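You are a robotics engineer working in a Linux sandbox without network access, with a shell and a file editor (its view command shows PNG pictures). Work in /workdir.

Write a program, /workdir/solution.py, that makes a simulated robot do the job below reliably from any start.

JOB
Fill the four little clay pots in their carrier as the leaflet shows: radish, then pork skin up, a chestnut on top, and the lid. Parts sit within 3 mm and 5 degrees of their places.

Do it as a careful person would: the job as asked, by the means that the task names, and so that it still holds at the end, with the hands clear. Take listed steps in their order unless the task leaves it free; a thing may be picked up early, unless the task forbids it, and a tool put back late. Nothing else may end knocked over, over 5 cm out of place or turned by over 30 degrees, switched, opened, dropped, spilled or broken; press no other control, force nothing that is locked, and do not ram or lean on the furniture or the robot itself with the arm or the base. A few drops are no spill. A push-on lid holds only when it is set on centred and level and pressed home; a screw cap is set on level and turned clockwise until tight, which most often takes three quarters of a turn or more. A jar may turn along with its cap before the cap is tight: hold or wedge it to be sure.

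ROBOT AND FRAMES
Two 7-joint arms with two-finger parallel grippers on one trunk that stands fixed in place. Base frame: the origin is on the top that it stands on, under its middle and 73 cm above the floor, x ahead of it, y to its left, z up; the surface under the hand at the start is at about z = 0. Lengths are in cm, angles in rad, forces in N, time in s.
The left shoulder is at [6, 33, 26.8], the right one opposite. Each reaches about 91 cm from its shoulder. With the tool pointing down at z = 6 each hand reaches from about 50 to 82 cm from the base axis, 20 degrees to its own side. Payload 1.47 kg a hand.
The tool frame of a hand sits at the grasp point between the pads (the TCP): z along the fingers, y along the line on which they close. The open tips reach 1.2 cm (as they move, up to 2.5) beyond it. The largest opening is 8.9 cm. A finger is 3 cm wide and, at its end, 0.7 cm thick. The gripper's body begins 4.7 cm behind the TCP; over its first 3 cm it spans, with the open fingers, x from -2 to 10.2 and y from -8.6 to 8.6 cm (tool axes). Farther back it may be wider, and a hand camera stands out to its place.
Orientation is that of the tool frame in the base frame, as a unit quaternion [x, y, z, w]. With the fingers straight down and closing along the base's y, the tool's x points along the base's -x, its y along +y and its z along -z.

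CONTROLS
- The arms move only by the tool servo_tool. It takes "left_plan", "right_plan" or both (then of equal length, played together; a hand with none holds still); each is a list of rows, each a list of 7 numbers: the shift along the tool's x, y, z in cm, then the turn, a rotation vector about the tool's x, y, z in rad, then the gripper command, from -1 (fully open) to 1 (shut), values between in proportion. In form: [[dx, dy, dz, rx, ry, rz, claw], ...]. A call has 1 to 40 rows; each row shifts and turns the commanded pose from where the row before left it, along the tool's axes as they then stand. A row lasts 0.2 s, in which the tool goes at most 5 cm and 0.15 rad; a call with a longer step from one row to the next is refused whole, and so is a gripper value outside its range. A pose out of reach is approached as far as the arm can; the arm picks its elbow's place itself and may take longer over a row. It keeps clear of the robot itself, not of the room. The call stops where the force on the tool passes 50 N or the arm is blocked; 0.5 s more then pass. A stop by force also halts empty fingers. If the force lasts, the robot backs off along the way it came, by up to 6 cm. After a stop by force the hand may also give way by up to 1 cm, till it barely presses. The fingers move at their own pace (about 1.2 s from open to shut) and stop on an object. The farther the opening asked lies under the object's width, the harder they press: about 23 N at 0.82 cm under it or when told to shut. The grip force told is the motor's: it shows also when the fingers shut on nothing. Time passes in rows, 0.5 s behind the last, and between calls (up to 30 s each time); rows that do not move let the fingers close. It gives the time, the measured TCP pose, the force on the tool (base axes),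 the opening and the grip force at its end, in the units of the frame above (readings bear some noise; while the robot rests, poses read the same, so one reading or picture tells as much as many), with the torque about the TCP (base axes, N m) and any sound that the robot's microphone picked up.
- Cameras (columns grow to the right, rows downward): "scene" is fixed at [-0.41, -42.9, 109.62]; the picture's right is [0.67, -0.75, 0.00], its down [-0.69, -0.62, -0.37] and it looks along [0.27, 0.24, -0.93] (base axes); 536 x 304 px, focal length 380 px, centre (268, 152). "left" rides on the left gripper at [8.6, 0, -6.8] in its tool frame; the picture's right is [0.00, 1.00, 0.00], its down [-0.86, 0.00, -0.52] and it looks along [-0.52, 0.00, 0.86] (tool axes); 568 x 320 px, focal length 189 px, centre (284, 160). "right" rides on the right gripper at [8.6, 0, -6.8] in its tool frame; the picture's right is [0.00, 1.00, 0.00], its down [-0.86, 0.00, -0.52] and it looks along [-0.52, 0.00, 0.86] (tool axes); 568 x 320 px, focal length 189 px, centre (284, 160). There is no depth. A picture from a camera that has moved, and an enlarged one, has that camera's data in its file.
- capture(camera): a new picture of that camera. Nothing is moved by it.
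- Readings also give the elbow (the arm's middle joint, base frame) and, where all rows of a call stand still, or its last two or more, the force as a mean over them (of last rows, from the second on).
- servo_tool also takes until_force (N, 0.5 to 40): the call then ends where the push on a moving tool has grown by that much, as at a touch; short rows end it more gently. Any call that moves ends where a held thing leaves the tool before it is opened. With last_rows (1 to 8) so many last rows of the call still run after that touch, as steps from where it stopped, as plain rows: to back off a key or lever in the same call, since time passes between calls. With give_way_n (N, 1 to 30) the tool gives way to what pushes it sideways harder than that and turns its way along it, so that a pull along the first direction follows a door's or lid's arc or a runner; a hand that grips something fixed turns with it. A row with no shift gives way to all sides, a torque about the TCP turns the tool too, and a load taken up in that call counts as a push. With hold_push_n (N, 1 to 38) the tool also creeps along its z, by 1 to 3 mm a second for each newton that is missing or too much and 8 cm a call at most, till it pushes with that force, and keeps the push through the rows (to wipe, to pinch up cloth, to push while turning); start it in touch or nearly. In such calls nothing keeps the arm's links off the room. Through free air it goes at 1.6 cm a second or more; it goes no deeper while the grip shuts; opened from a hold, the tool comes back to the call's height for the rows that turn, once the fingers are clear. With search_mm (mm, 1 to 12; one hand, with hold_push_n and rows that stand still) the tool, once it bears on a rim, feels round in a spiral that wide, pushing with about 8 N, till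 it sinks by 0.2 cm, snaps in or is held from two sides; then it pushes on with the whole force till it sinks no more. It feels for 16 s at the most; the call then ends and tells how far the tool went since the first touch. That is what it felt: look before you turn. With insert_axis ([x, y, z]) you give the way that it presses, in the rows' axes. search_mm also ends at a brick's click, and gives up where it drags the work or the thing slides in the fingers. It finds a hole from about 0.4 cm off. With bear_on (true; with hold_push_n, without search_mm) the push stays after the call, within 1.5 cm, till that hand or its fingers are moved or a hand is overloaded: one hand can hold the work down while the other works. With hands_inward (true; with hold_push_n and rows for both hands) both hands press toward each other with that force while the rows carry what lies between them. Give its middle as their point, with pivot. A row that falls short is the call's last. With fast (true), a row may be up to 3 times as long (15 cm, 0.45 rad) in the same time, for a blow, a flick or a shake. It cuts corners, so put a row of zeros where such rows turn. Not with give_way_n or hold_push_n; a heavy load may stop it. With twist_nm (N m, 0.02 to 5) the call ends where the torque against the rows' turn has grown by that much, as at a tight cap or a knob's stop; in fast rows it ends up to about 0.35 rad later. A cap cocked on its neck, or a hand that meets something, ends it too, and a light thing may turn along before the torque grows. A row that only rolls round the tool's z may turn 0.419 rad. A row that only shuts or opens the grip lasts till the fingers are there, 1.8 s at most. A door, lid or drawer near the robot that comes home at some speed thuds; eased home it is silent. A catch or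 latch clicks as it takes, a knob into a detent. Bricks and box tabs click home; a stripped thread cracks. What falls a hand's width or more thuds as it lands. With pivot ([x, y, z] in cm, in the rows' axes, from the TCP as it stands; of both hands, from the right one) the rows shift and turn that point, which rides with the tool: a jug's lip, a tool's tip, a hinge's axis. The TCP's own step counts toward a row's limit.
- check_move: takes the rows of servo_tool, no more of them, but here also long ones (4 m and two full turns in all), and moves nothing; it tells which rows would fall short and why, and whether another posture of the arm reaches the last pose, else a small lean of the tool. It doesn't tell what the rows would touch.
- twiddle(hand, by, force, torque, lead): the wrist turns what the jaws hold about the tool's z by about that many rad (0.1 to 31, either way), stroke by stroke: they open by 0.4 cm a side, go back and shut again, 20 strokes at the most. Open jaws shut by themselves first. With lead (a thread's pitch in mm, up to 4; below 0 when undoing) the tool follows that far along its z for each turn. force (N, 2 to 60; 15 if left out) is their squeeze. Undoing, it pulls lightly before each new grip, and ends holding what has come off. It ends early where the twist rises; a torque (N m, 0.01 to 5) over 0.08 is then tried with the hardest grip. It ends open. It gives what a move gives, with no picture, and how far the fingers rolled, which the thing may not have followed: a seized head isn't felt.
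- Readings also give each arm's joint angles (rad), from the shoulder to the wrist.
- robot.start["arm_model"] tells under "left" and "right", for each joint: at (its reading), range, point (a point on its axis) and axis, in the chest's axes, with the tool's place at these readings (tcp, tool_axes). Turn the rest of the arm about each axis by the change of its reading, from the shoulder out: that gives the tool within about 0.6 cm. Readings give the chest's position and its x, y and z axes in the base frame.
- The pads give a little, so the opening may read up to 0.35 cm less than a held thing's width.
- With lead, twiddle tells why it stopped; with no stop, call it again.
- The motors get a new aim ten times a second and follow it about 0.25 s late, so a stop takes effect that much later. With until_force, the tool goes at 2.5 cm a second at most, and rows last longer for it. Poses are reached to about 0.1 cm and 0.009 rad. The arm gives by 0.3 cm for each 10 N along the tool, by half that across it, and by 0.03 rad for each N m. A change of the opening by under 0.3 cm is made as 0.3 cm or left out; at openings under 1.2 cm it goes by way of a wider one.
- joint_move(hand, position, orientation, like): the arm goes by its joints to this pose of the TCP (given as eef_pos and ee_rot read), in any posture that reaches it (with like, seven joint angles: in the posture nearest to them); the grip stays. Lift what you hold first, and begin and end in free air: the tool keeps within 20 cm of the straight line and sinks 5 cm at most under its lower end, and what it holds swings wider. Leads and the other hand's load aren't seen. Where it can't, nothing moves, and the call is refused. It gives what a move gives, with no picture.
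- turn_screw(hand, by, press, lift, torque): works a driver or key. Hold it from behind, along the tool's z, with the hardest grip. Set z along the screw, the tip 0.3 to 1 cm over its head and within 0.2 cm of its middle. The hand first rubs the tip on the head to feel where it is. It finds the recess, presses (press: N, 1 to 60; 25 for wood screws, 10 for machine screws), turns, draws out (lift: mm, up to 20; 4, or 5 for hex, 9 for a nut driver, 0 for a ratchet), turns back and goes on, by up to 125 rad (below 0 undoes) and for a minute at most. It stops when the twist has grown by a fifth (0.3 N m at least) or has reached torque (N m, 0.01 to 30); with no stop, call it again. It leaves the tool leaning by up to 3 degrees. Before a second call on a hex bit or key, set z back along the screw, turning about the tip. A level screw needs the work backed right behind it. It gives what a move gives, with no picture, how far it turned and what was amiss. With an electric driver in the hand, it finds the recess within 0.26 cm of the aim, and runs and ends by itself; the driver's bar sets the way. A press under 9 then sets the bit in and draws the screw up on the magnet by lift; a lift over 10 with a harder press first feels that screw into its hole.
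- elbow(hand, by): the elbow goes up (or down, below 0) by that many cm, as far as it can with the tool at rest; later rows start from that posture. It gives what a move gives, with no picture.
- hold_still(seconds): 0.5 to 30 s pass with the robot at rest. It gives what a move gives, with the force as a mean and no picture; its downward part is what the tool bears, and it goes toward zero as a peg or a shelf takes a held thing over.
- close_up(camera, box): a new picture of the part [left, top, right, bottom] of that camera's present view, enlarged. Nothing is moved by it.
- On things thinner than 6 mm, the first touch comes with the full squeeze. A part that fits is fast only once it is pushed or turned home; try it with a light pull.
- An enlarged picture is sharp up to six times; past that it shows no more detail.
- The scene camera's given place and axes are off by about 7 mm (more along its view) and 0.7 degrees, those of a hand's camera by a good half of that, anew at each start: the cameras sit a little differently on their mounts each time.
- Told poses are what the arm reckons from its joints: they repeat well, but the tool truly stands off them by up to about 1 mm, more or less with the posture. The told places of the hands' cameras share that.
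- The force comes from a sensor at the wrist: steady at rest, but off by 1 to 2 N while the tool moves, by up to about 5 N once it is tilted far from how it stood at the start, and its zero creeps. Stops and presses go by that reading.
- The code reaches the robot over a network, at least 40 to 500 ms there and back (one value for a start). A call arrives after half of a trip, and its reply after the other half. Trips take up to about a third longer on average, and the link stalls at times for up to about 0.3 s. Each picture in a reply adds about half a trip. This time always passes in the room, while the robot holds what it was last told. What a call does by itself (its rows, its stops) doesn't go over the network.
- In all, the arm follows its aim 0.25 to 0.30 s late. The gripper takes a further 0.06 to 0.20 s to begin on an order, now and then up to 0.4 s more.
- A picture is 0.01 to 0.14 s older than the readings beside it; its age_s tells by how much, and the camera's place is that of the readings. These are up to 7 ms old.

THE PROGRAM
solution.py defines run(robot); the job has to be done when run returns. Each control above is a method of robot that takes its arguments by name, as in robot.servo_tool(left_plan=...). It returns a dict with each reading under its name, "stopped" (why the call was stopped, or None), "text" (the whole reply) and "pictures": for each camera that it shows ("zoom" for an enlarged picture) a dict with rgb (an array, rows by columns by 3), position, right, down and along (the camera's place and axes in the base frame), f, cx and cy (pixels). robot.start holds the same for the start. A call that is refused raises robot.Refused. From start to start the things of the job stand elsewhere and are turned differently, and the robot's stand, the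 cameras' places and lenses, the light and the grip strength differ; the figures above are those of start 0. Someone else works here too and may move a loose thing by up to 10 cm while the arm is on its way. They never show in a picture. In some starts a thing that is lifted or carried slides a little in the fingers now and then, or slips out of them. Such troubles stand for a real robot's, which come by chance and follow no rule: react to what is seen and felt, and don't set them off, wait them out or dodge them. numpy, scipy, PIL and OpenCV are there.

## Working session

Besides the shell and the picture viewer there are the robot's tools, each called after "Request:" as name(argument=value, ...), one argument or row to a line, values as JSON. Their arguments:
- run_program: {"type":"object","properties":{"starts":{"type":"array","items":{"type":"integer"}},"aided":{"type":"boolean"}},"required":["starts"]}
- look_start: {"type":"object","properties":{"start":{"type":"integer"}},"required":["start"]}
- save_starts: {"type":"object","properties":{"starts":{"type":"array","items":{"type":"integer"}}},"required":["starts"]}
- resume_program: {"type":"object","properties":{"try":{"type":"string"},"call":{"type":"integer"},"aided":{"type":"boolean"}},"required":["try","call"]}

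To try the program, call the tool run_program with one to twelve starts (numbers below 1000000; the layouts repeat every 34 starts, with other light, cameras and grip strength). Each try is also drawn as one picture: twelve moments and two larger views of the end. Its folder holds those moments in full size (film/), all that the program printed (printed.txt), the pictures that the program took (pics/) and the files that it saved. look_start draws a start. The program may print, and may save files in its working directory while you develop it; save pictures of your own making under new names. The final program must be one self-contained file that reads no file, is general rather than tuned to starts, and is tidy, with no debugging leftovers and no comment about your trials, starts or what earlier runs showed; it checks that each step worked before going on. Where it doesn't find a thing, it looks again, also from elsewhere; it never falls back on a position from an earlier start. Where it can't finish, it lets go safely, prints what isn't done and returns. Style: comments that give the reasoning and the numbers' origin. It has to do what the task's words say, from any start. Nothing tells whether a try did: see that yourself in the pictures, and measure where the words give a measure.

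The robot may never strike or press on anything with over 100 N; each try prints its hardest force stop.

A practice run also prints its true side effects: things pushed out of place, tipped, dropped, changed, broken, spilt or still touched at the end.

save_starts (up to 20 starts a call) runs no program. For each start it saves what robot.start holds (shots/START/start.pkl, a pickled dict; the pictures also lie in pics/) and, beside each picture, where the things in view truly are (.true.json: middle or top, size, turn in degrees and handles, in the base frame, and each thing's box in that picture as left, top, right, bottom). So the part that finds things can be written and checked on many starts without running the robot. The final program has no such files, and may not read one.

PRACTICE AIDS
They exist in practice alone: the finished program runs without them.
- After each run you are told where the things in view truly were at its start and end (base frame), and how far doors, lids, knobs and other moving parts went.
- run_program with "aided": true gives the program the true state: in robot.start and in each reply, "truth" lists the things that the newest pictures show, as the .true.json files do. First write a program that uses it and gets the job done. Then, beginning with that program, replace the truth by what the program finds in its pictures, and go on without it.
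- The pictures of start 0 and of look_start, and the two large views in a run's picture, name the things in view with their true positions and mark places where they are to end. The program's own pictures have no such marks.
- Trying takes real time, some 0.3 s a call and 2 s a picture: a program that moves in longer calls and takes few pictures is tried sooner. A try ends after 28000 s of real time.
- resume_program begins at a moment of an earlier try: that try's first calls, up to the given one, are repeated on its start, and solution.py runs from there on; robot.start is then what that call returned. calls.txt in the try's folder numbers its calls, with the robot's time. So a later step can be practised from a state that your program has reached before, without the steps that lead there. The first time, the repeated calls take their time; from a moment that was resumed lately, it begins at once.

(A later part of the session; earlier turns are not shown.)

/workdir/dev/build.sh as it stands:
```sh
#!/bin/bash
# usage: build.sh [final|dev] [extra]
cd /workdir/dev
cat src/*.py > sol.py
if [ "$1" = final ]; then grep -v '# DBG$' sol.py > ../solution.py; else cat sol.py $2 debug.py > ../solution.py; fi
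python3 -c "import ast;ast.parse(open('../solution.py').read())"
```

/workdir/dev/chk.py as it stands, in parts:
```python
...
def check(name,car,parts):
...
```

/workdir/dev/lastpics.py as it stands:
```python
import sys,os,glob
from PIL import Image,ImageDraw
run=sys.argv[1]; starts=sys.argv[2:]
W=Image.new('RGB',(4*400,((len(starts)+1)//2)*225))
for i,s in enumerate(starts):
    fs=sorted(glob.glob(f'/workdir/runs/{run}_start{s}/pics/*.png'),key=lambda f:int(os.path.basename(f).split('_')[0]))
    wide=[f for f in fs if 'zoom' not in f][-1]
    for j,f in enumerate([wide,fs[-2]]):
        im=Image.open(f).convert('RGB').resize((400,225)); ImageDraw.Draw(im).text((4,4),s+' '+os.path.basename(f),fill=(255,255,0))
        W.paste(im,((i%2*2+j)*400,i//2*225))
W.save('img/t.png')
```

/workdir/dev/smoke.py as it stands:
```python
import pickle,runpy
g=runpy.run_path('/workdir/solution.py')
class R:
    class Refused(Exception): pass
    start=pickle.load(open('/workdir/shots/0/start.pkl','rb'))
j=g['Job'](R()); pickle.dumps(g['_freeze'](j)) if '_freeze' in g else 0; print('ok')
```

View /workdir/runs/066_start8165/film.png

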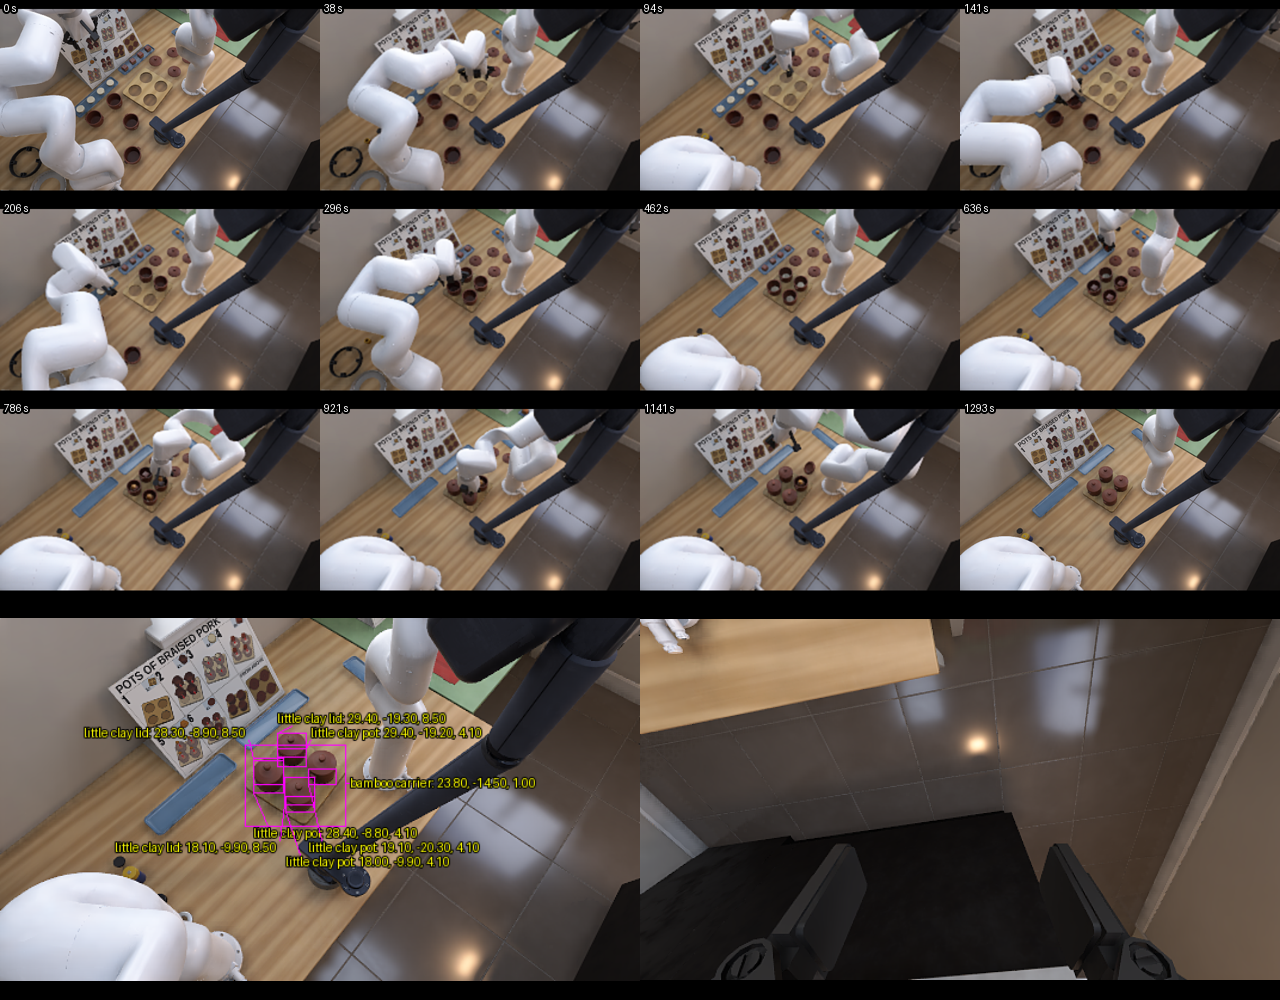

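```bash
cd /workdir/dev; ./build.sh final; python3 smoke.py; awk 'length>100' ../solution.py; grep -n "DBG\|show(\|open(\|pickle" ../solution.py; cp ../solution.py final_v58.py; rm -rf src_v58; cp -r src src_v58; diff final_v57.py final_v58.py; head -30 ../solution.py
```

```text
ok
1081:        def in_the_open(T, twist):
1092:        return in_the_open(self.aim, self.present_twist()) + [hub] * (detour == 2) \
1093:            + in_the_open(goal, self.twist(goal)) + [goal]
432a433
>     knob_in_front = kind is LID and apply(inverse(T), view.camera[:3, 3])[2] > 0
447c448
<             if i != j and i < len(kind.solids) and not (kind is LID and i == 1):
---
>             if i != j and i < len(kind.solids) and not (knob_in_front and i == 1):
684,685c685,688
<         # A pose that is mostly hidden is easily matched by chance.
<         fits.sort(key=lambda t: t.score * min(t.extent, 40 * len(views)), reverse=True)
---
>         # A pose that is mostly hidden is easily matched by chance.  With a lid every edge point
>         # counts, as its faint knob is most of what tells which way up it lies.
>         enough = np.inf if kind is LID else 40 * len(views)
>         fits.sort(key=lambda t: t.score * min(t.extent, enough), reverse=True)
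"""Fill four clay pots in their carrier as the leaflet shows.

The order is the leaflet's: the pots into the recesses with their ears in line,
then radish, pork (skin up, square to the carrier), chestnuts and lids.

Only the hand cameras are used.  A wide picture says roughly where things are;
the known shape of a thing is then fitted to its outline in enlarged pictures:
before it is picked up, while it is held, and after it has been set down.
Lengths are in cm, angles in rad, poses are 4 x 4 matrices in the base frame.
"""
import itertools
from collections import Counter
from contextlib import contextmanager, suppress
from dataclasses import dataclass
from functools import lru_cache

import cv2
import numpy as np
from scipy.ndimage import gaussian_filter1d
from scipy.optimize import least_squares
from scipy.spatial import ConvexHull
from scipy.spatial.transform import Rotation

PI = np.pi


class Setback(Exception):
    """A step did not work out; the scene is looked at afresh and the step tried again."""
```

Request:
run_program(
  starts=[8172,8173,8174,8175,8176,8177,8178,8179,8180,8181],
)

```text
start 8172: the program ran to its end; ended at 958 s after 684 calls; force stops 0; side effects: none; picture: runs/067_start8172/film.png
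truly, at the start (base frame, cm): bamboo carrier middle [29.8, -9.6, 1.0], turned -84.0 degrees; little clay pot middle [22.9, 9.5, 3.1], turned -26.0 degrees; radish round middle [48.0, 23.3, 1.3], turned -90.0 degrees; braised pork square middle [46.9, -8.5, 1.8], turned -85.0 degrees; glazed chestnut middle [21.9, -55.2, 1.4], turned -72.0 degrees; little clay lid middle [21.1, -27.6, 1.9], turned -83.0 degrees; little clay pot middle [22.2, 25.0, 3.1], turned 91.0 degrees; radish round middle [48.0, 16.1, 1.3], turned -90.0 degrees; braised pork square middle [47.0, -15.1, 1.8], turned -95.0 degrees; glazed chestnut middle [27.6, -53.5, 1.4], turned -22.0 degrees; little clay lid middle [27.3, -38.7, 1.9], turned -101.0 degrees; little clay pot middle [36.3, 9.8, 3.1], turned 0.0 degrees; radish round middle [48.0, 8.9, 1.3], turned -90.0 degrees; braised pork square middle [47.1, -21.7, 1.8], turned -87.0 degrees; glazed chestnut middle [33.2, -51.7, 1.4], turned 28.0 degrees; little clay lid middle [37.3, -27.2, 1.9], turned -86.0 degrees
truly, at the end (base frame, cm): bamboo carrier middle [29.8, -9.6, 1.0], turned -84.0 degrees; little clay pot middle [35.6, -14.2, 4.1], turned -84.0 degrees; radish round middle [34.4, -3.7, 2.4], turned -129.0 degrees; braised pork square middle [24.1, -4.9, 4.4], turned -83.0 degrees; little clay pot middle [34.5, -3.8, 4.1], turned 97.0 degrees; radish round middle [35.7, -14.2, 2.4], turned -125.0 degrees; braised pork square middle [25.3, -15.3, 4.4], turned -83.0 degrees; little clay lid middle [35.6, -14.3, 8.5], turned -54.0 degrees; little clay pot middle [25.3, -15.4, 4.1], turned -84.0 degrees; radish round middle [24.2, -4.9, 2.4], turned -123.0 degrees; braised pork square middle [34.4, -3.8, 4.4], turned -84.0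 degrees; little clay lid middle [24.2, -5.0, 8.5], turned -39.0 degrees; little clay pot middle [24.2, -5.0, 4.1], turned 96.0 degrees; little clay lid middle [25.2, -15.4, 8.5], turned -48.0 degrees
All four pots are filled and lidded.

start 8173: the program ran to its end; ended at 1262 s after 917 calls; force stops 0; side effects: none; picture: runs/067_start8173/film.png
truly, at the start (base frame, cm): bamboo carrier middle [32.3, -10.0, 1.0], turned -90.0 degrees; little clay pot middle [24.2, 7.8, 3.1], turned 8.0 degrees; radish round middle [48.0, 23.3, 1.3], turned -90.0 degrees; braised pork square middle [49.3, -9.6, 1.8], turned -86.0 degrees; glazed chestnut middle [30.5, -56.4, 1.4], turned -71.0 degrees; little clay lid middle [27.8, -27.8, 1.9], turned -91.0 degrees; little clay pot middle [10.8, 11.2, 3.1], turned 169.0 degrees; radish round middle [48.0, 16.1, 1.3], turned -90.0 degrees; braised pork square middle [49.3, -16.2, 1.8], turned -96.0 degrees; glazed chestnut middle [36.1, -54.6, 1.4], turned -21.0 degrees; little clay lid middle [31.7, -38.5, 1.9], turned -93.0 degrees; little clay pot middle [36.0, 7.2, 3.1], turned 0.0 degrees; radish round middle [48.0, 8.9, 1.3], turned -90.0 degrees; braised pork square middle [49.3, -22.8, 1.8], turned -88.0 degrees; glazed chestnut middle [41.7, -52.5, 1.4], turned 29.0 degrees; little clay lid middle [38.3, -28.7, 1.9], turned -90.0 degrees
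truly, at the end (base frame, cm): bamboo carrier middle [32.3, -10.0, 1.0], turned -90.0 degrees; little clay pot middle [37.6, -15.2, 4.1], turned 90.0 degrees; radish round middle [37.4, -4.8, 2.4], turned -128.0 degrees; braised pork square middle [27.1, -15.2, 4.4], turned -90.0 degrees; little clay lid middle [37.5, -4.8, 8.5], turned -63.0 degrees; little clay pot middle [37.5, -4.8, 4.1], turned -90.0 degrees; radish round middle [27.2, -4.8, 2.4], turned -128.0 degrees; braised pork square middle [27.1, -4.8, 4.4], turned -90.0 degrees; little clay lid middle [37.6, -15.2, 8.5], turned -52.0 degrees; little clay pot middle [27.1, -15.3, 4.1], turned -90.0 degrees; radish round middle [37.5, -15.2, 2.4], turned -115.0 degrees; little clay lid middle [27.1, -4.8, 8.5], turned -44.0 degrees; little clay pot middle [27.2, -4.8, 4.1], turned 90.0 degrees; radish round middle [27.1, -15.4, 2.4], turned -113.0 degrees; little clay lid middle [27.1, -15.3, 8.5], turned -110.0 degrees
Trying again: the radish slipped out of the fingers
Trying again: the chestnut slipped out of the fingers
Trying again: the chestnut slipped out of the fingers
Trying again: the chestnut slipped out of the fingers
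Trying again: the chestnut slipped out of the fingers
Trying again: the chestnut slipped out of the fingers
Not done: the chestnut in place 3 is not seated as it should be.

start 8174: the program ran to its end; ended at 1296 s after 813 calls; force stops 0; side effects: none; picture: runs/067_start8174/film.png
truly, at the start (base frame, cm): bamboo carrier middle [31.2, -19.9, 1.0], turned -89.0 degrees; little clay pot middle [22.8, -0.9, 3.1], turned -15.0 degrees; radish round middle [48.0, 13.3, 1.3], turned -90.0 degrees; braised pork square middle [48.8, -21.2, 1.8], turned -86.0 degrees; glazed chestnut middle [19.5, -64.5, 1.4], turned -81.0 degrees; little clay lid middle [26.3, -39.9, 1.9], turned -81.0 degrees; radish round middle [48.0, 6.1, 1.3], turned -90.0 degrees; braised pork square middle [48.7, -27.8, 1.8], turned -96.0 degrees; glazed chestnut middle [25.4, -63.7, 1.4], turned -31.0 degrees; little clay lid middle [11.8, -47.4, 1.9], turned -141.0 degrees; little clay pot middle [36.0, -1.6, 3.1], turned 13.0 degrees; radish round middle [48.0, -1.1, 1.3], turned -90.0 degrees; braised pork square middle [48.7, -34.4, 1.8], turned -88.0 degrees; glazed chestnut middle [31.3, -62.6, 1.4], turned 19.0 degrees; little clay lid middle [38.1, -38.5, 1.9], turned -94.0 degrees; little clay pot middle [36.2, 12.1, 3.1], turned 2.0 degrees
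truly, at the end (base frame, cm): bamboo carrier middle [31.2, -19.9, 1.0], turned -89.0 degrees; little clay pot middle [36.4, -25.1, 4.1], turned -89.0 degrees; radish round middle [36.4, -14.7, 2.4], turned -122.0 degrees; braised pork square middle [25.9, -14.7, 4.4], turned -89.0 degrees; little clay lid middle [36.5, -14.7, 8.5], turned -31.0 degrees; little clay pot middle [36.4, -14.7, 4.1], turned 90.0 degrees; radish round middle [25.9, -14.9, 2.4], turned -128.0 degrees; little clay lid middle [36.3, -25.1, 8.5], turned -53.0 degrees; little clay pot middle [26.0, -25.1, 4.1], turned 91.0 degrees; radish round middle [36.3, -25.1, 2.4], turned -111.0 degrees; little clay lid middle [26.0, -14.8, 8.5], turned -42.0 degrees; little clay pot middle [26.0, -14.8, 4.1], turned -89.0 degrees; radish round middle [26.1, -25.2, 2.4], turned -120.0 degrees; little clay lid middle [26.1, -25.1, 8.5], turned -39.0 degrees
Trying again: the pot does not lie as it seemed to
All four pots are filled and lidded.

start 8175: the program ran to its end; ended at 1292 s after 814 calls; force stops 0; side effects: none; picture: runs/067_start8175/film.png
truly, at the start (base frame, cm): bamboo carrier middle [29.7, -21.0, 1.0], turned -88.0 degrees; radish round middle [48.0, 13.3, 1.3], turned -90.0 degrees; braised pork square middle [48.9, -19.8, 1.8], turned -88.0 degrees; glazed chestnut middle [14.5, -61.8, 1.4], turned -99.0 degrees; little clay lid middle [25.7, -37.8, 1.9], turned -91.0 degrees; little clay pot middle [18.5, 14.1, 3.1], turned -15.0 degrees; radish round middle [48.0, 6.1, 1.3], turned -90.0 degrees; braised pork square middle [48.8, -26.4, 1.8], turned -98.0 degrees; glazed chestnut middle [20.4, -62.7, 1.4], turned -49.0 degrees; little clay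 lid middle [16.6, -49.6, 1.9], turned -34.0 degrees; little clay pot middle [37.1, -3.3, 3.1], turned -4.0 degrees; radish round middle [48.0, -1.1, 1.3], turned -90.0 degrees; braised pork square middle [48.6, -33.0, 1.8], turned -90.0 degrees; glazed chestnut middle [26.3, -63.6, 1.4], turned 1.0 degrees; little clay lid middle [57.1, -53.7, 1.9], turned 14.0 degrees; little clay pot middle [37.1, 7.8, 3.1], turned 8.0 degrees
truly, at the end (base frame, cm): bamboo carrier middle [29.7, -21.0, 1.0], turned -88.0 degrees; little clay pot middle [24.7, -26.4, 4.1], turned 92.0 degrees; radish round middle [34.7, -15.6, 2.4], turned -126.0 degrees; braised pork square middle [24.7, -26.3, 4.4], turned -88.0 degrees; little clay lid middle [34.7, -15.6, 8.5], turned -47.0 degrees; little clay pot middle [34.7, -15.7, 4.1], turned 92.0 degrees; radish round middle [24.3, -16.0, 2.4], turned -124.0 degrees; braised pork square middle [24.3, -15.9, 4.4], turned -88.0 degrees; little clay lid middle [35.0, -26.2, 8.5], turned 37.0 degrees; little clay pot middle [35.0, -26.1, 4.1], turned -88.0 degrees; radish round middle [35.0, -26.2, 2.4], turned -117.0 degrees; little clay lid middle [24.6, -26.4, 8.5], turned 56.0 degrees; little clay pot middle [24.4, -15.9, 4.1], turned -88.0 degrees; radish round middle [24.7, -26.5, 2.4], turned -116.0 degrees; little clay lid middle [24.3, -15.9, 8.5], turned 78.0 degrees
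Trying again: the pot does not lie as it seemed to
Trying again: found no way to push the pork
All four pots are filled and lidded.

start 8176: the program ran to its end; ended at 1115 s after 658 calls; force stops 0; side effects: none; picture: runs/067_start8176/film.png
truly, at the start (base frame, cm): bamboo carrier middle [31.0, -21.1, 1.0], turned -90.0 degrees; little clay pot middle [15.0, -2.3, 3.1], turned -31.0 degrees; radish round middle [48.0, 13.3, 1.3], turned -90.0 degrees; braised pork square middle [49.1, -19.3, 1.8], turned -86.0 degrees; glazed chestnut middle [31.7, -60.6, 1.4], turned -102.0 degrees; little clay lid middle [22.2, -40.9, 1.9], turned -130.0 degrees; little clay pot middle [8.3, 11.0, 3.1], turned 85.0 degrees; radish round middle [48.0, 6.1, 1.3], turned -90.0 degrees; braised pork square middle [49.1, -25.9, 1.8], turned -96.0 degrees; glazed chestnut middle [37.5, -61.9, 1.4], turned -52.0 degrees; little clay lid middle [20.2, -54.0, 1.9], turned -2.0 degrees; little clay pot middle [32.4, -0.8, 3.1], turned -4.0 degrees; radish round middle [48.0, -1.1, 1.3], turned -90.0 degrees; braised pork square middle [49.2, -32.5, 1.8], turned -88.0 degrees; glazed chestnut middle [43.3, -63.0, 1.4], turned -2.0 degrees; little clay lid middle [34.3, -37.9, 1.9], turned -90.0 degrees
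truly, at the end (base frame, cm): bamboo carrier middle [31.0, -21.1, 1.0], turned -90.0 degrees; little clay pot middle [36.2, -26.3, 4.1], turned -90.0 degrees; radish round middle [36.2, -15.9, 2.4], turned -121.0 degrees; braised pork square middle [25.9, -26.2, 4.4], turned -90.0 degrees; glazed chestnut middle [25.9, -15.7, 6.6], turned -90.0 degrees; little clay lid middle [36.2, -15.7, 8.5], turned -85.0 degrees; little clay pot middle [25.8, -15.9, 4.1], turned 90.0 degrees; braised pork square middle [25.9, -15.9, 4.4], turned -90.0 degrees; glazed chestnut middle [36.3, -15.7, 6.6], turned -91.0 degrees; little clay lid middle [36.3, -26.3, 8.5], turned 66.0 degrees; little clay pot middle [25.8, -26.3, 4.1], turned -90.0 degrees; radish round middle [36.2, -26.4, 2.4], turned -111.0 degrees; braised pork square middle [36.3, -15.8, 4.4], turned -90.0 degrees; little clay lid middle [25.8, -15.8, 8.5], turned -40.0 degrees; little clay pot middle [36.2, -15.8, 4.1], turned -90.0 degrees; braised pork square middle [36.3, -26.2, 4.4], turned -90.0 degrees
All four pots are filled and lidded.

start 8177: the program ran to its end; ended at 1354 s after 876 calls; force stops 0; side effects: none; picture: runs/067_start8177/film.png
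truly, at the start (base frame, cm): bamboo carrier middle [30.9, -20.2, 1.0], turned -86.0 degrees; little clay pot middle [20.5, -2.1, 3.1], turned -1.0 degrees; radish round middle [48.0, 13.3, 1.3], turned -90.0 degrees; braised pork square middle [49.3, -19.6, 1.8], turned -86.0 degrees; glazed chestnut middle [18.4, -61.2, 1.4], turned -86.0 degrees; little clay lid middle [18.5, -39.4, 1.9], turned -86.0 degrees; little clay pot middle [19.1, 13.2, 3.1], turned 150.0 degrees; radish round middle [48.0, 6.1, 1.3], turned -90.0 degrees; braised pork square middle [49.3, -26.2, 1.8], turned -96.0 degrees; glazed chestnut middle [24.4, -60.8, 1.4], turned -36.0 degrees; little clay lid middle [21.3, -50.1, 1.9], turned 11.0 degrees; little clay pot middle [36.5, -1.1, 3.1], turned 6.0 degrees; radish round middle [48.0, -1.1, 1.3], turned -90.0 degrees; braised pork square middle [49.3, -32.8, 1.8], turned -88.0 degrees; glazed chestnut middle [30.3, -60.3, 1.4], turned 14.0 degrees; little clay lid middle [30.0, -38.5, 1.9], turned -87.0 degrees
truly, at the end (base frame, cm): bamboo carrier middle [30.9, -20.2, 1.0], turned -86.0 degrees; little clay pot middle [36.5, -25.0, 4.1], turned -86.0 degrees; radish round middle [35.5, -14.6, 2.4], turned -126.0 degrees; braised pork square middle [25.4, -15.3, 4.4], turned -87.0 degrees; little clay lid middle [25.4, -15.2, 8.5], turned -17.0 degrees; little clay pot middle [35.6, -14.6, 4.1], turned 94.0 degrees; radish round middle [25.3, -15.4, 2.4], turned -127.0 degrees; braised pork square middle [26.2, -25.8, 4.4], turned -86.0 degrees; little clay lid middle [36.6, -25.0, 8.5], turned 73.0 degrees; little clay pot middle [26.1, -25.8, 4.1], turned 94.0 degrees; braised pork square middle [35.7, -14.5, 4.4], turned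 -86.0 degrees; little clay lid middle [35.7, -14.6, 8.5], turned -42.0 degrees; little clay pot middle [25.3, -15.3, 4.1], turned -86.0 degrees; radish round middle [36.5, -25.1, 2.4], turned -96.0 degrees; little clay lid middle [26.2, -25.7, 8.5], turned -140.0 degrees
Trying again: the pot does not lie as it seemed to
Trying again: the radish slipped out of the fingers
All four pots are filled and lidded.

start 8178: the program ran to its end; ended at 1098 s after 707 calls; force stops 0; side effects: none; picture: runs/067_start8178/film.png
truly, at the start (base frame, cm): bamboo carrier middle [30.4, -19.4, 1.0], turned -89.0 degrees; little clay pot middle [15.6, -2.1, 3.1], turned -8.0 degrees; radish round middle [48.0, 13.3, 1.3], turned -90.0 degrees; braised pork square middle [47.5, -19.9, 1.8], turned -83.0 degrees; glazed chestnut middle [23.6, -61.2, 1.4], turned -87.0 degrees; little clay lid middle [24.2, -39.3, 1.9], turned -90.0 degrees; little clay pot middle [31.7, 14.6, 3.1], turned 32.0 degrees; radish round middle [48.0, 6.1, 1.3], turned -90.0 degrees; braised pork square middle [47.8, -26.5, 1.8], turned -93.0 degrees; glazed chestnut middle [29.6, -61.0, 1.4], turned -37.0 degrees; little clay lid middle [17.8, -50.7, 1.9], turned -82.0 degrees; little clay pot middle [28.8, -0.6, 3.1], turned 26.0 degrees; radish round middle [48.0, -1.1, 1.3], turned -90.0 degrees; braised pork square middle [48.1, -33.1, 1.8], turned -85.0 degrees; glazed chestnut middle [35.5, -60.6, 1.4], turned 13.0 degrees; little clay lid middle [34.2, -39.0, 1.9], turned -97.0 degrees
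truly, at the end (base frame, cm): bamboo carrier middle [30.4, -19.4, 1.0], turned -89.0 degrees; little clay pot middle [25.3, -24.8, 4.1], turned 91.0 degrees; radish round middle [35.5, -14.2, 2.4], turned -123.0 degrees; braised pork square middle [25.0, -14.2, 4.4], turned -88.0 degrees; little clay lid middle [35.6, -14.1, 8.5], turned -45.0 degrees; little clay pot middle [25.1, -14.3, 4.1], turned -88.0 degrees; radish round middle [35.8, -24.5, 2.4], turned -118.0 degrees; little clay lid middle [35.7, -24.6, 8.5], turned -10.0 degrees; little clay pot middle [35.7, -24.6, 4.1], turned 91.0 degrees; radish round middle [25.1, -14.3, 2.4], turned -119.0 degrees; little clay pot middle [35.6, -14.2, 4.1], turned 91.0 degrees; radish round middle [25.4, -24.7, 2.4], turned -114.0 degrees; little clay lid middle [25.4, -24.8, 8.5], turned -34.0 degrees
All four pots are filled and lidded.

start 8179: the program ran to its end; ended at 1006 s after 728 calls; force stops 0; side effects: none; picture: runs/067_start8179/film.png
truly, at the start (base frame, cm): bamboo carrier middle [31.0, -10.0, 1.0], turned -85.0 degrees; little clay pot middle [23.0, 7.3, 3.1], turned 4.0 degrees; radish round middle [48.0, 23.3, 1.3], turned -90.0 degrees; braised pork square middle [48.2, -13.7, 1.8], turned -88.0 degrees; glazed chestnut middle [25.9, -49.6, 1.4], turned -90.0 degrees; little clay lid middle [21.0, -28.7, 1.9], turned -101.0 degrees; little clay pot middle [15.9, 19.7, 3.1], turned -25.0 degrees; radish round middle [48.0, 16.1, 1.3], turned -90.0 degrees; braised pork square middle [48.0, -20.3, 1.8], turned -98.0 degrees; glazed chestnut middle [31.9, -49.7, 1.4], turned -40.0 degrees; little clay lid middle [18.2, -39.3, 1.9], turned -93.0 degrees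; little clay pot middle [34.5, 8.5, 3.1], turned 6.0 degrees; radish round middle [48.0, 8.9, 1.3], turned -90.0 degrees; braised pork square middle [47.8, -26.9, 1.8], turned -90.0 degrees; glazed chestnut middle [37.9, -49.6, 1.4], turned 10.0 degrees; little clay lid middle [31.9, -28.8, 1.9], turned -78.0 degrees
truly, at the end (base frame, cm): bamboo carrier middle [31.0, -10.0, 1.0], turned -85.0 degrees; little clay pot middle [36.7, -14.9, 4.1], turned 95.0 degrees; radish round middle [35.8, -4.4, 2.4], turned -129.0 degrees; braised pork square middle [25.4, -5.2, 4.4], turned -85.0 degrees; little clay lid middle [25.5, -5.4, 8.5], turned -72.0 degrees; little clay pot middle [35.8, -4.4, 4.1], turned -85.0 degrees; radish round middle [36.7, -14.8, 2.4], turned -123.0 degrees; little clay lid middle [36.7, -14.9, 8.5], turned -38.0 degrees; little clay pot middle [26.3, -15.7, 4.1], turned -86.0 degrees; radish round middle [25.4, -5.3, 2.4], turned -121.0 degrees; little clay lid middle [35.8, -4.4, 8.5], turned -44.0 degrees; little clay pot middle [25.5, -5.4, 4.1], turned -86.0 degrees; radish round middle [26.2, -15.7, 2.4], turned -121.0 degrees; little clay lid middle [26.3, -15.8, 8.5], turned -179.0 degrees
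Trying again: the lid does not lie as it seemed to
All four pots are filled and lidded.

start 8180: the program ran to its end; ended at 1391 s after 760 calls; force stops 0; side effects: none; picture: runs/067_start8180/film.png
truly, at the start (base frame, cm): bamboo carrier middle [31.0, -20.2, 1.0], turned -92.0 degrees; little clay pot middle [22.0, -1.0, 3.1], turned -21.0 degrees; radish round middle [48.0, 13.3, 1.3], turned -90.0 degrees; braised pork square middle [48.2, -19.6, 1.8], turned -86.0 degrees; glazed chestnut middle [25.9, -59.6, 1.4], turned -90.0 degrees; little clay lid middle [21.8, -38.9, 1.9], turned -104.0 degrees; little clay pot middle [7.8, 10.1, 3.1], turned 94.0 degrees; radish round middle [48.0, 6.1, 1.3], turned -90.0 degrees; braised pork square middle [48.2, -26.2, 1.8], turned -96.0 degrees; glazed chestnut middle [31.9, -59.7, 1.4], turned -40.0 degrees; little clay lid middle [14.1, -68.1, 1.9], turned -94.0 degrees; little clay pot middle [36.9, 1.5, 3.1], turned 10.0 degrees; radish round middle [48.0, -1.1, 1.3], turned -90.0 degrees; braised pork square middle [48.2, -32.8, 1.8], turned -88.0 degrees; glazed chestnut middle [37.8, -59.6, 1.4], turned 10.0 degrees; little clay lid middle [34.1, -45.3, 1.9], turned 66.0 degrees
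truly, at the end (base frame, cm): bamboo carrier middle [31.0, -20.2, 1.0], turned -92.0 degrees; little clay pot middle [36.0, -25.6, 4.1], turned -92.0 degrees; braised pork square middle [25.7, -25.2, 4.4], turned -92.0 degrees; little clay lid middle [36.3, -15.2, 8.5], turned -45.0 degrees; little clay pot middle [26.0, -14.8, 4.1], turned 89.0 degrees; braised pork square middle [26.0, -14.8, 4.4], turned -92.0 degrees; little clay lid middle [36.1, -25.6, 8.5], turned -4.0 degrees; little clay pot middle [25.7, -25.3, 4.1], turned -92.0 degrees; radish round middle [36.0, -25.6, 2.4], turned -113.0 degrees; braised pork square middle [36.3, -15.2, 4.4], turned -92.0 degrees; little clay lid middle [26.0, -14.8, 8.5], turned 132.0 degrees; little clay pot middle [36.4, -15.2, 4.1], turned -92.0 degrees; radish round middle [25.8, -25.2, 2.4], turned -114.0 degrees; little clay lid middle [25.6, -25.3, 8.5], turned -67.0 degrees
Trying again: found no way to take the pot
Trying again: found no way to push the radish
Trying again: the chestnut does not lie as it seemed to
All four pots are filled and lidded.

start 8181: the program ran to its end; ended at 956 s after 680 calls; force stops 0; side effects: none; picture: runs/067_start8181/film.png
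truly, at the start (base frame, cm): bamboo carrier middle [29.4, -10.9, 1.0], turned -95.0 degrees; little clay pot middle [25.6, 10.4, 3.1], turned 1.0 degrees; radish round middle [48.0, 23.3, 1.3], turned -90.0 degrees; braised pork square middle [46.5, -13.3, 1.8], turned -81.0 degrees; glazed chestnut middle [20.9, -53.9, 1.4], turned -90.0 degrees; little clay lid middle [25.8, -28.0, 1.9], turned -90.0 degrees; radish round middle [48.0, 16.1, 1.3], turned -90.0 degrees; braised pork square middle [47.1, -19.9, 1.8], turned -91.0 degrees; glazed chestnut middle [26.9, -53.9, 1.4], turned -40.0 degrees; little clay lid middle [19.2, -39.4, 1.9], turned -48.0 degrees; little clay pot middle [37.3, 8.5, 3.1], turned 4.0 degrees; radish round middle [48.0, 8.9, 1.3], turned -90.0 degrees; braised pork square middle [47.6, -26.4, 1.8], turned -83.0 degrees; glazed chestnut middle [32.8, -53.9, 1.4], turned 10.0 degrees; little clay lid middle [35.0, -40.8, 1.9], turned 152.0 degrees; little clay pot middle [34.2, 27.4, 3.1], turned -113.0 degrees
truly, at the end (base frame, cm): bamboo carrier middle [29.4, -10.9, 1.0], turned -95.0 degrees; little clay pot middle [34.1, -16.6, 4.1], turned 85.0 degrees; radish round middle [35.0, -6.2, 2.4], turned -130.0 degrees; braised pork square middle [24.7, -5.3, 4.4], turned -5.0 degrees; little clay lid middle [35.2, -6.3, 8.5], turned -62.0 degrees; little clay pot middle [35.1, -6.3, 4.1], turned 85.0 degrees; radish round middle [24.8, -5.2, 2.4], turned -134.0 degrees; braised pork square middle [23.8, -15.7, 4.4], turned -96.0 degrees; little clay lid middle [24.7, -5.3, 8.5], turned 42.0 degrees; little clay pot middle [23.8, -15.7, 4.1], turned 85.0 degrees; radish round middle [34.0, -16.6, 2.4], turned -124.0 degrees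; little clay lid middle [23.8, -15.8, 8.5], turned -149.0 degrees; little clay pot middle [24.8, -5.3, 4.1], turned -96.0 degrees; radish round middle [23.6, -15.7, 2.4], turned -126.0 degrees; little clay lid middle [34.2, -16.6, 8.5], turned 135.0 degrees
All four pots are filled and lidded.
```

```bash
cd /workdir/dev; cat chk.py; cat > c67.py <<'EOF'
from chk import *
check('8172',(29.8,-9.6,-84),'P 35.6 -14.2 -84;R 34.4 -3.7;K 24.1 -4.9 -83;P 34.5 -3.8 97;R 35.7 -14.2;K 25.3 -15.3 -83;L 35.6 -14.3;P 25.3 -15.4 -84;R 24.2 -4.9;K 34.4 -3.8 -84;L 24.2 -5.0;P 24.2 -5.0 96;L 25.2 -15.4')
check('8173',(32.3,-10.0,-90),'P 37.6 -15.2 90;R 37.4 -4.8;K 27.1 -15.2 -90;L 37.5 -4.8;P 37.5 -4.8 -90;R 27.2 -4.8;K 27.1 -4.8 -90;L 37.6 -15.2;P 27.1 -15.3 -90;R 37.5 -15.2;L 27.1 -4.8;P 27.2 -4.8 90;R 27.1 -15.4;L 27.1 -15.3')
check('8174',(31.2,-19.9,-89),'P 36.4 -25.1 -89;R 36.4 -14.7;K 25.9 -14.7 -89;L 36.5 -14.7;P 36.4 -14.7 90;R 25.9 -14.9;L 36.3 -25.1;P 26.0 -25.1 91;R 36.3 -25.1;L 26.0 -14.8;P 26.0 -14.8 -89;R 26.1 -25.2;L 26.1 -25.1')
check('8175',(29.7,-21.0,-88),'P 24.7 -26.4 92;R 34.7 -15.6;K 24.7 -26.3 -88;L 34.7 -15.6;P 34.7 -15.7 92;R 24.3 -16.0;K 24.3 -15.9 -88;L 35.0 -26.2;P 35.0 -26.1 -88;R 35.0 -26.2;L 24.6 -26.4;P 24.4 -15.9 -88;R 24.7 -26.5;L 24.3 -15.9')
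check('8176',(31.0,-21.1,-90),'P 36.2 -26.3 -90;R 36.2 -15.9;K 25.9 -26.2 -90;C 25.9 -15.7 -90;L 36.2 -15.7;P 25.8 -15.9 90;K 25.9 -15.9 -90;C 36.3 -15.7 -91;L 36.3 -26.3;P 25.8 -26.3 -90;R 36.2 -26.4;K 36.3 -15.8 -90;L 25.8 -15.8;P 36.2 -15.8 -90;K 36.3 -26.2 -90')
check('8177',(30.9,-20.2,-86),'P 36.5 -25.0 -86;R 35.5 -14.6;K 25.4 -15.3 -87;L 25.4 -15.2;P 35.6 -14.6 94;R 25.3 -15.4;K 26.2 -25.8 -86;L 36.6 -25.0;P 26.1 -25.8 94;K 35.7 -14.5 -86;L 35.7 -14.6;P 25.3 -15.3 -86;R 36.5 -25.1;L 26.2 -25.7')
check('8178',(30.4,-19.4,-89),'P 25.3 -24.8 91;R 35.5 -14.2;K 25.0 -14.2 -88;L 35.6 -14.1;P 25.1 -14.3 -88;R 35.8 -24.5;L 35.7 -24.6;P 35.7 -24.6 91;R 25.1 -14.3;P 35.6 -14.2 91;R 25.4 -24.7;L 25.4 -24.8')
check('8179',(31.0,-10.0,-85),'P 36.7 -14.9 95;R 35.8 -4.4;K 25.4 -5.2 -85;L 25.5 -5.4;P 35.8 -4.4 -85;R 36.7 -14.8;L 36.7 -14.9;P 26.3 -15.7 -86;R 25.4 -5.3;L 35.8 -4.4;P 25.5 -5.4 -86;R 26.2 -15.7;L 26.3 -15.8')
check('8180',(31.0,-20.2,-92),'P 36.0 -25.6 -92;K 25.7 -25.2 -92;L 36.3 -15.2;P 26.0 -14.8 89;K 26.0 -14.8 -92;L 36.1 -25.6;P 25.7 -25.3 -92;R 36.0 -25.6;K 36.3 -15.2 -92;L 26.0 -14.8;P 36.4 -15.2 -92;R 25.8 -25.2;L 25.6 -25.3')
check('8181',(29.4,-10.9,-95),'P 34.1 -16.6 85;R 35.0 -6.2;K 24.7 -5.3 -5;L 35.2 -6.3;P 35.1 -6.3 85;R 24.8 -5.2;K 23.8 -15.7 -96;L 24.7 -5.3;P 23.8 -15.7 85;R 34.0 -16.6;L 23.8 -15.8;P 24.8 -5.3 -96;R 23.6 -15.7;L 34.2 -16.6')
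EOF
python3 c67.py; python3 lastpics.py 067 8172 8173 8174 8175 8176 8177 8178 8179 8180 8181; cmp ../solution.py final_v58.py; sed -n 872,956p src/d_job.py
```

```text
import numpy as np,sys
def check(name,car,parts):
    cx,cy,a=car; a=np.radians(a); R=np.array([[np.cos(a),-np.sin(a)],[np.sin(a),np.cos(a)]])
    rec=np.array([[5.2,5.2],[5.2,-5.2],[-5.2,5.2],[-5.2,-5.2]])@R.T+(cx,cy)
    worst={}
    for p in parts.split(';'):
        k,x,y,*t=p.split(); d=np.linalg.norm(rec-(float(x),float(y)),axis=1).min()
        per={'P':180,'K':90,'C':360}.get(k); e=abs((float(t[0])-car[2]+per/2)%per-per/2) if per else 0
        w=worst.setdefault(k,[0,0,0]); w[0]=max(w[0],d); w[1]=max(w[1],e); w[2]+=1
    print(name,' '.join('%s(n%d %.2f %d°)'%(k,w[2],w[0],w[1]) for k,w in sorted(worst.items())))
if __name__=='__main__':
  check(113,(29.6,-10.2,-84),'P 35.4 -14.8 97;R 34.1 -4.5;K 24.0 -5.6 -83;L 34.1 -4.5;P 34.2 -4.5 -84;R 35.4 -14.7;K 25.1 -16.0 -84;C 34.2 -4.3 -84;L 35.4 -14.7;P 25.1 -15.9 -83;K 34.2 -4.5 -84;C 23.9 -5.6 -84;L 23.9 -5.7;P 23.9 -5.6 -83;K 35.5 -14.7 -83')
  check(114,(29.8,-9.6,-84),'P 35.6 -14.1 -83;R 34.4 -3.7;K 24.2 -4.9 -84;L 34.6 -3.8;P 34.5 -3.8 97;R 24.0 -4.9;K 25.3 -15.2 -84;L 35.6 -14.1;P 25.3 -15.3 -84;K 34.5 -3.7 -84;L 24.1 -4.9;P 24.1 -5.0 96;R 35.6 -14.1;K 35.5 -14.1 -84;L 25.2 -15.3')
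  check(115,(32.3,-10.0,-90),'P 37.5 -15.2 90;R 37.4 -4.8;K 27.1 -15.3 -90;P 37.5 -4.8 -90;R 27.1 -4.8;K 27.1 -4.8 -89;L 37.5 -15.2;P 27.1 -15.2 -90;R 37.4 -15.2;K 37.5 -4.8 -89;P 27.1 -4.8 90;L 27.1 -15.3')
  check(116,(31.2,-19.9,-89),'P 36.4 -25.1 -90;R 26.0 -14.7;K 25.9 -14.7 -89;L 36.4 -14.8;P 36.4 -14.8 90;R 36.4 -14.7;L 36.4 -25.1;P 26.0 -25.2 91;R 36.4 -25.0;L 25.9 -14.8;P 26.0 -14.8 -89;R 26.0 -25.2;L 26.1 -25.2')
  check(117,(29.7,-21.0,-88),'P 35.1 -26.0 92;R 34.8 -15.6;K 24.8 -26.3 -88;L 34.9 -15.7;P 34.8 -15.7 92;R 24.4 -16.1;L 35.2 -26.0;P 24.8 -26.4 -88;R 35.1 -26.0;L 24.9 -26.4;P 24.4 -16.0 -88;R 24.7 -26.4;L 24.4 -15.9')
  check(118,(31.0,-21.1,-90),'P 36.2 -26.3 -90;R 36.2 -15.8;K 25.8 -26.3 -90;C 25.9 -15.8 -90;L 36.2 -15.8;P 36.2 -15.8 90;K 25.7 -15.8 -91;C 36.2 -15.8 -91;L 36.2 -26.3;P 25.8 -26.3 -90;R 36.2 -26.1;K 36.2 -15.9 -90;C 25.7 -26.3 -92;L 25.8 -15.8;P 25.8 -15.8 -90')
  check(119,(30.9,-20.2,-86),'P 36.4 -24.9 94;R 35.8 -14.7;K 25.3 -15.5 -86;C 26.0 -25.7 -86;L 25.4 -15.4;P 35.6 -14.7 94;R 36.4 -25.0;K 26.1 -25.7 -86;C 36.3 -24.9 -86;L 36.5 -24.9;P 26.1 -25.8 -86;K 35.7 -14.6 -86;C 35.7 -14.5 -87;L 35.6 -14.7;P 25.3 -15.5 -86')
  check(120,(30.4,-19.4,-89),'P 25.3 -24.8 -90;R 35.5 -14.3;K 25.1 -14.4 -89;L 35.5 -14.3;P 25.1 -14.4 91;R 25.0 -14.3;K 25.3 -24.7 -89;L 35.7 -24.5;P 35.7 -24.5 91;R 35.6 -24.6;L 25.1 -14.4;P 35.5 -14.2 90;L 25.2 -24.8')
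  check(121,(31.0,-10.0,-85),'P 35.6 -4.3 95;R 35.6 -4.3;K 25.3 -5.2 -85;L 26.3 -15.6;P 36.5 -14.8 -85;R 36.5 -14.7;K 26.2 -15.7 -85;L 25.3 -5.2;P 26.3 -15.7 95;R 25.4 -5.2;P 25.3 -5.2 -85;R 26.2 -15.7;L 36.5 -14.9')
  check(122,(31.0,-20.2,-92),'P 36.0 -25.6 -92;R 36.6 -15.3;K 25.7 -25.2 -92;C 36.4 -15.3 -90;L 36.6 -15.3;P 26.0 -14.9 88;K 26.0 -14.8 -92;C 25.9 -14.7 -93;L 36.0 -25.6;P 25.7 -25.2 -91;R 36.0 -25.6;K 36.5 -15.2 -91;C 25.6 -25.2 -91;L 25.9 -14.9;P 36.5 -15.2 89')
  check(123,(29.4,-10.9,-95),'P 34.1 -16.6 85;R 35.2 -6.3;K 24.8 -5.4 -5;L 35.1 -6.2;P 35.1 -6.2 85;R 24.7 -5.5;L 34.2 -16.6;P 23.7 -15.7 84;R 34.1 -16.7;L 24.8 -5.4;P 24.7 -5.4 -95;R 23.7 -15.8;L 23.8 -15.7')
  check(124,(25.1,-9.3,-95),'P 29.9 -14.8 85;R 30.7 -4.5;K 20.3 -3.6 -5;L 30.6 -4.6;P 30.7 -4.6 -95;R 20.3 -3.7;K 19.6 -14.0 -94;P 19.6 -14.0 -95;R 29.9 -14.9;L 20.3 -3.7;P 20.3 -3.7 85;R 19.5 -14.1;L 19.6 -13.9')
8172 K(n3 0.13 1°) L(n3 0.12 0°) P(n4 0.15 1°) R(n3 0.19 0°)
8173 K(n2 0.00 0°) L(n4 0.10 0°) P(n4 0.10 0°) R(n4 0.20 0°)
8174 K(n1 0.09 0°) L(n4 0.21 0°) P(n4 0.13 1°) R(n4 0.21 0°)
8175 K(n2 0.09 0°) L(n4 0.20 0°) P(n4 0.12 0°) R(n4 0.20 0°)
8176 C(n2 0.22 1°) K(n4 0.14 0°) L(n3 0.20 0°) P(n4 0.10 0°) R(n2 0.10 0°)
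8177 K(n3 0.15 1°) L(n4 0.18 0°) P(n4 0.13 0°) R(n3 0.23 0°)
8178 K(n1 0.14 1°) L(n3 0.15 0°) P(n4 0.13 1°) R(n4 0.11 0°)
8179 K(n1 0.08 0°) L(n4 0.19 0°) P(n4 0.19 1°) R(n4 0.10 0°)
8180 K(n3 0.08 0°) L(n4 0.09 0°) P(n4 0.12 1°) R(n2 0.18 0°)
8181 K(n2 0.08 1°) L(n4 0.21 0°) P(n4 0.14 1°) R(n4 0.18 0°)
    def askew(self, recess):
        """Whether a pot should be set right, since all else is built on it.  Two tries will do."""
        stack, target = self.stacks[recess], self.target(POT, recess)
        limit = 0.18 if stack[-1].kind is LID else 0.13
        print("potoff %d %.2f %.1f" % (len(stack), apart(stack[0].T, target), np.degrees(stack[0].turn_to(target))))  # DBG
        return self.corrections[POT, recess, len(stack)] < 2 and (
            apart(stack[0].T, target) > limit or abs(stack[0].turn_to(target)) > np.radians(2))

    def align(self, recess):
        """Turns and slides a pot in its recess, with all that is in it."""
        arm, stack, grip = self.arm, self.stacks[recess], POT.grips[0]
        pot, target = stack[0], self.target(POT, recess)
        self.corrections[POT, recess, len(stack)] += 1
        load = self.seize(pot, grip, self.grasps(pot))
        goal = pose(np.r_[target[:2, 3], pot.T[2, 3]], about_z(pot.turn_to(target)) @ pot.T[:3, :3])
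        try:
            arm.feel(goal @ inverse(load.T), 0.05, 8)
        finally:
            moved = arm.T @ load.T @ inverse(pot.T)
            for thing in stack:
                thing.T = moved @ thing.T
            print("ALIGN", show(pot), np.round((pot.T - goal)[:3, 3], 2), "%.1f" % np.degrees(pot.turn_to(goal)))  # DBG
            arm.jaws(grip.release)
            arm.back_off(raised(arm.aim, 5))

    def drag(self, thing, target):
        """Open fingers cannot get round radish or pork in the pot, but shut ones can push on
        its top with 4 N and slide it along."""
        arm, kind = self.arm, thing.kind
        terrain = self.terrain()
        tip = apply(thing.T, (0, 0, kind.height + 2.45))
        poses = [pose(tip, pointing(heading)) for heading in np.r_[heading_of(arm.aim), HEADINGS]]
        poses = [T for T in poses if abs(arm.twist(T) - PI) < PI - 0.6 and not arm.cramp(T)]
        arm.opening = 0
        way = arm.travel([[raised(T, 11.5 - tip[2]), T] for T in poses], terrain)
        if way is None:
            raise OutOfReach(f"found no way to push the {kind.name}")
        hover, contact = way
        arm.jaws(0)
        if not arm.feel(raised(contact, 0.5), 0.5, 3) and arm.feel(raised(contact, -0.4), 0.08, 2):
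            start, shift = arm.aim, (target - thing.T)[:3, 3] * (1, 1, 0)
            shift *= 1 + 0.09 / max(norm(shift), 0.15)      # arm and pads give by about 1 mm
            angle = thing.turn_to(target)
            shares = np.clip(np.arange(-2, 9) / 6, 0, 1)     # at rest first, till the push is there
            arm.play([pose(start[:3, 3] + s * shift, about_z(s * angle) @ start[:3, :3])
                      for s in shares], hold_push_n=4)
        arm.back_off(raised(arm.aim, hover[2, 3] - arm.aim[2, 3]))

    def settle(self, recess):
        """Measures the top part of a stack, and accepts it or corrects it."""
        stack = self.stacks[recess]
        kind = stack[-1].kind
        thing, level, views = self.inspect(recess)
        if thing is None:
            self.unchecked.remove(recess)
            self.lose(stack.pop())
            raise Setback(f"the {kind.name} is not in its place")
        stack[-1] = thing
        if level and self.askew(recess):
            return self.align(recess)
        target, tries = self.target(kind, recess), (kind, recess, len(stack))
        homes = [self.target(POT, recess), stack[0].T][kind is LID:]
        shift, angle = max(apart(thing.T, home) for home in homes), abs(thing.turn_to(target))
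        toppled = kind is CHESTNUT and thing.score < 0.82   # upright, it scores 0.9 or more
        good = level and not toppled and shift < SHIFT_LIMITS[kind] and angle < TURN_LIMIT
        print("placed", show(thing), "shift %.2f yaw %.1f" % (shift, np.degrees(angle)), "" if good else "CORRECT")  # DBG
        if good or self.corrections[tries] >= 5:
            self.flaws[kind, recess] = not good
            self.unchecked.remove(recess)
            self.measured.add((self.arm.side, recess))
            if recess in self.lifted:
                self.refill(recess)
            return
        self.corrections[tries] += 1
        if kind in (RADISH, PORK):
            return self.drag(thing, target)
        self.unchecked.remove(recess)
        with self.loosened(stack.pop()):
            if toppled:
                return self.set_aside(thing, kind.grips[0], self.grasps(thing), thing.T[:3, 3])
            self.pick(thing, kind.grips[0], self.grasps(thing, views, recess))
        # A small miss that has come twice in a row is the arm's own: it aims off by as much.
        miss = (thing.T - target)[:3, 3] * (1, 1, 0)
        self.put(recess, -miss * (self.corrections[tries] % 2 == 0 and norm(miss) < 0.5))
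```

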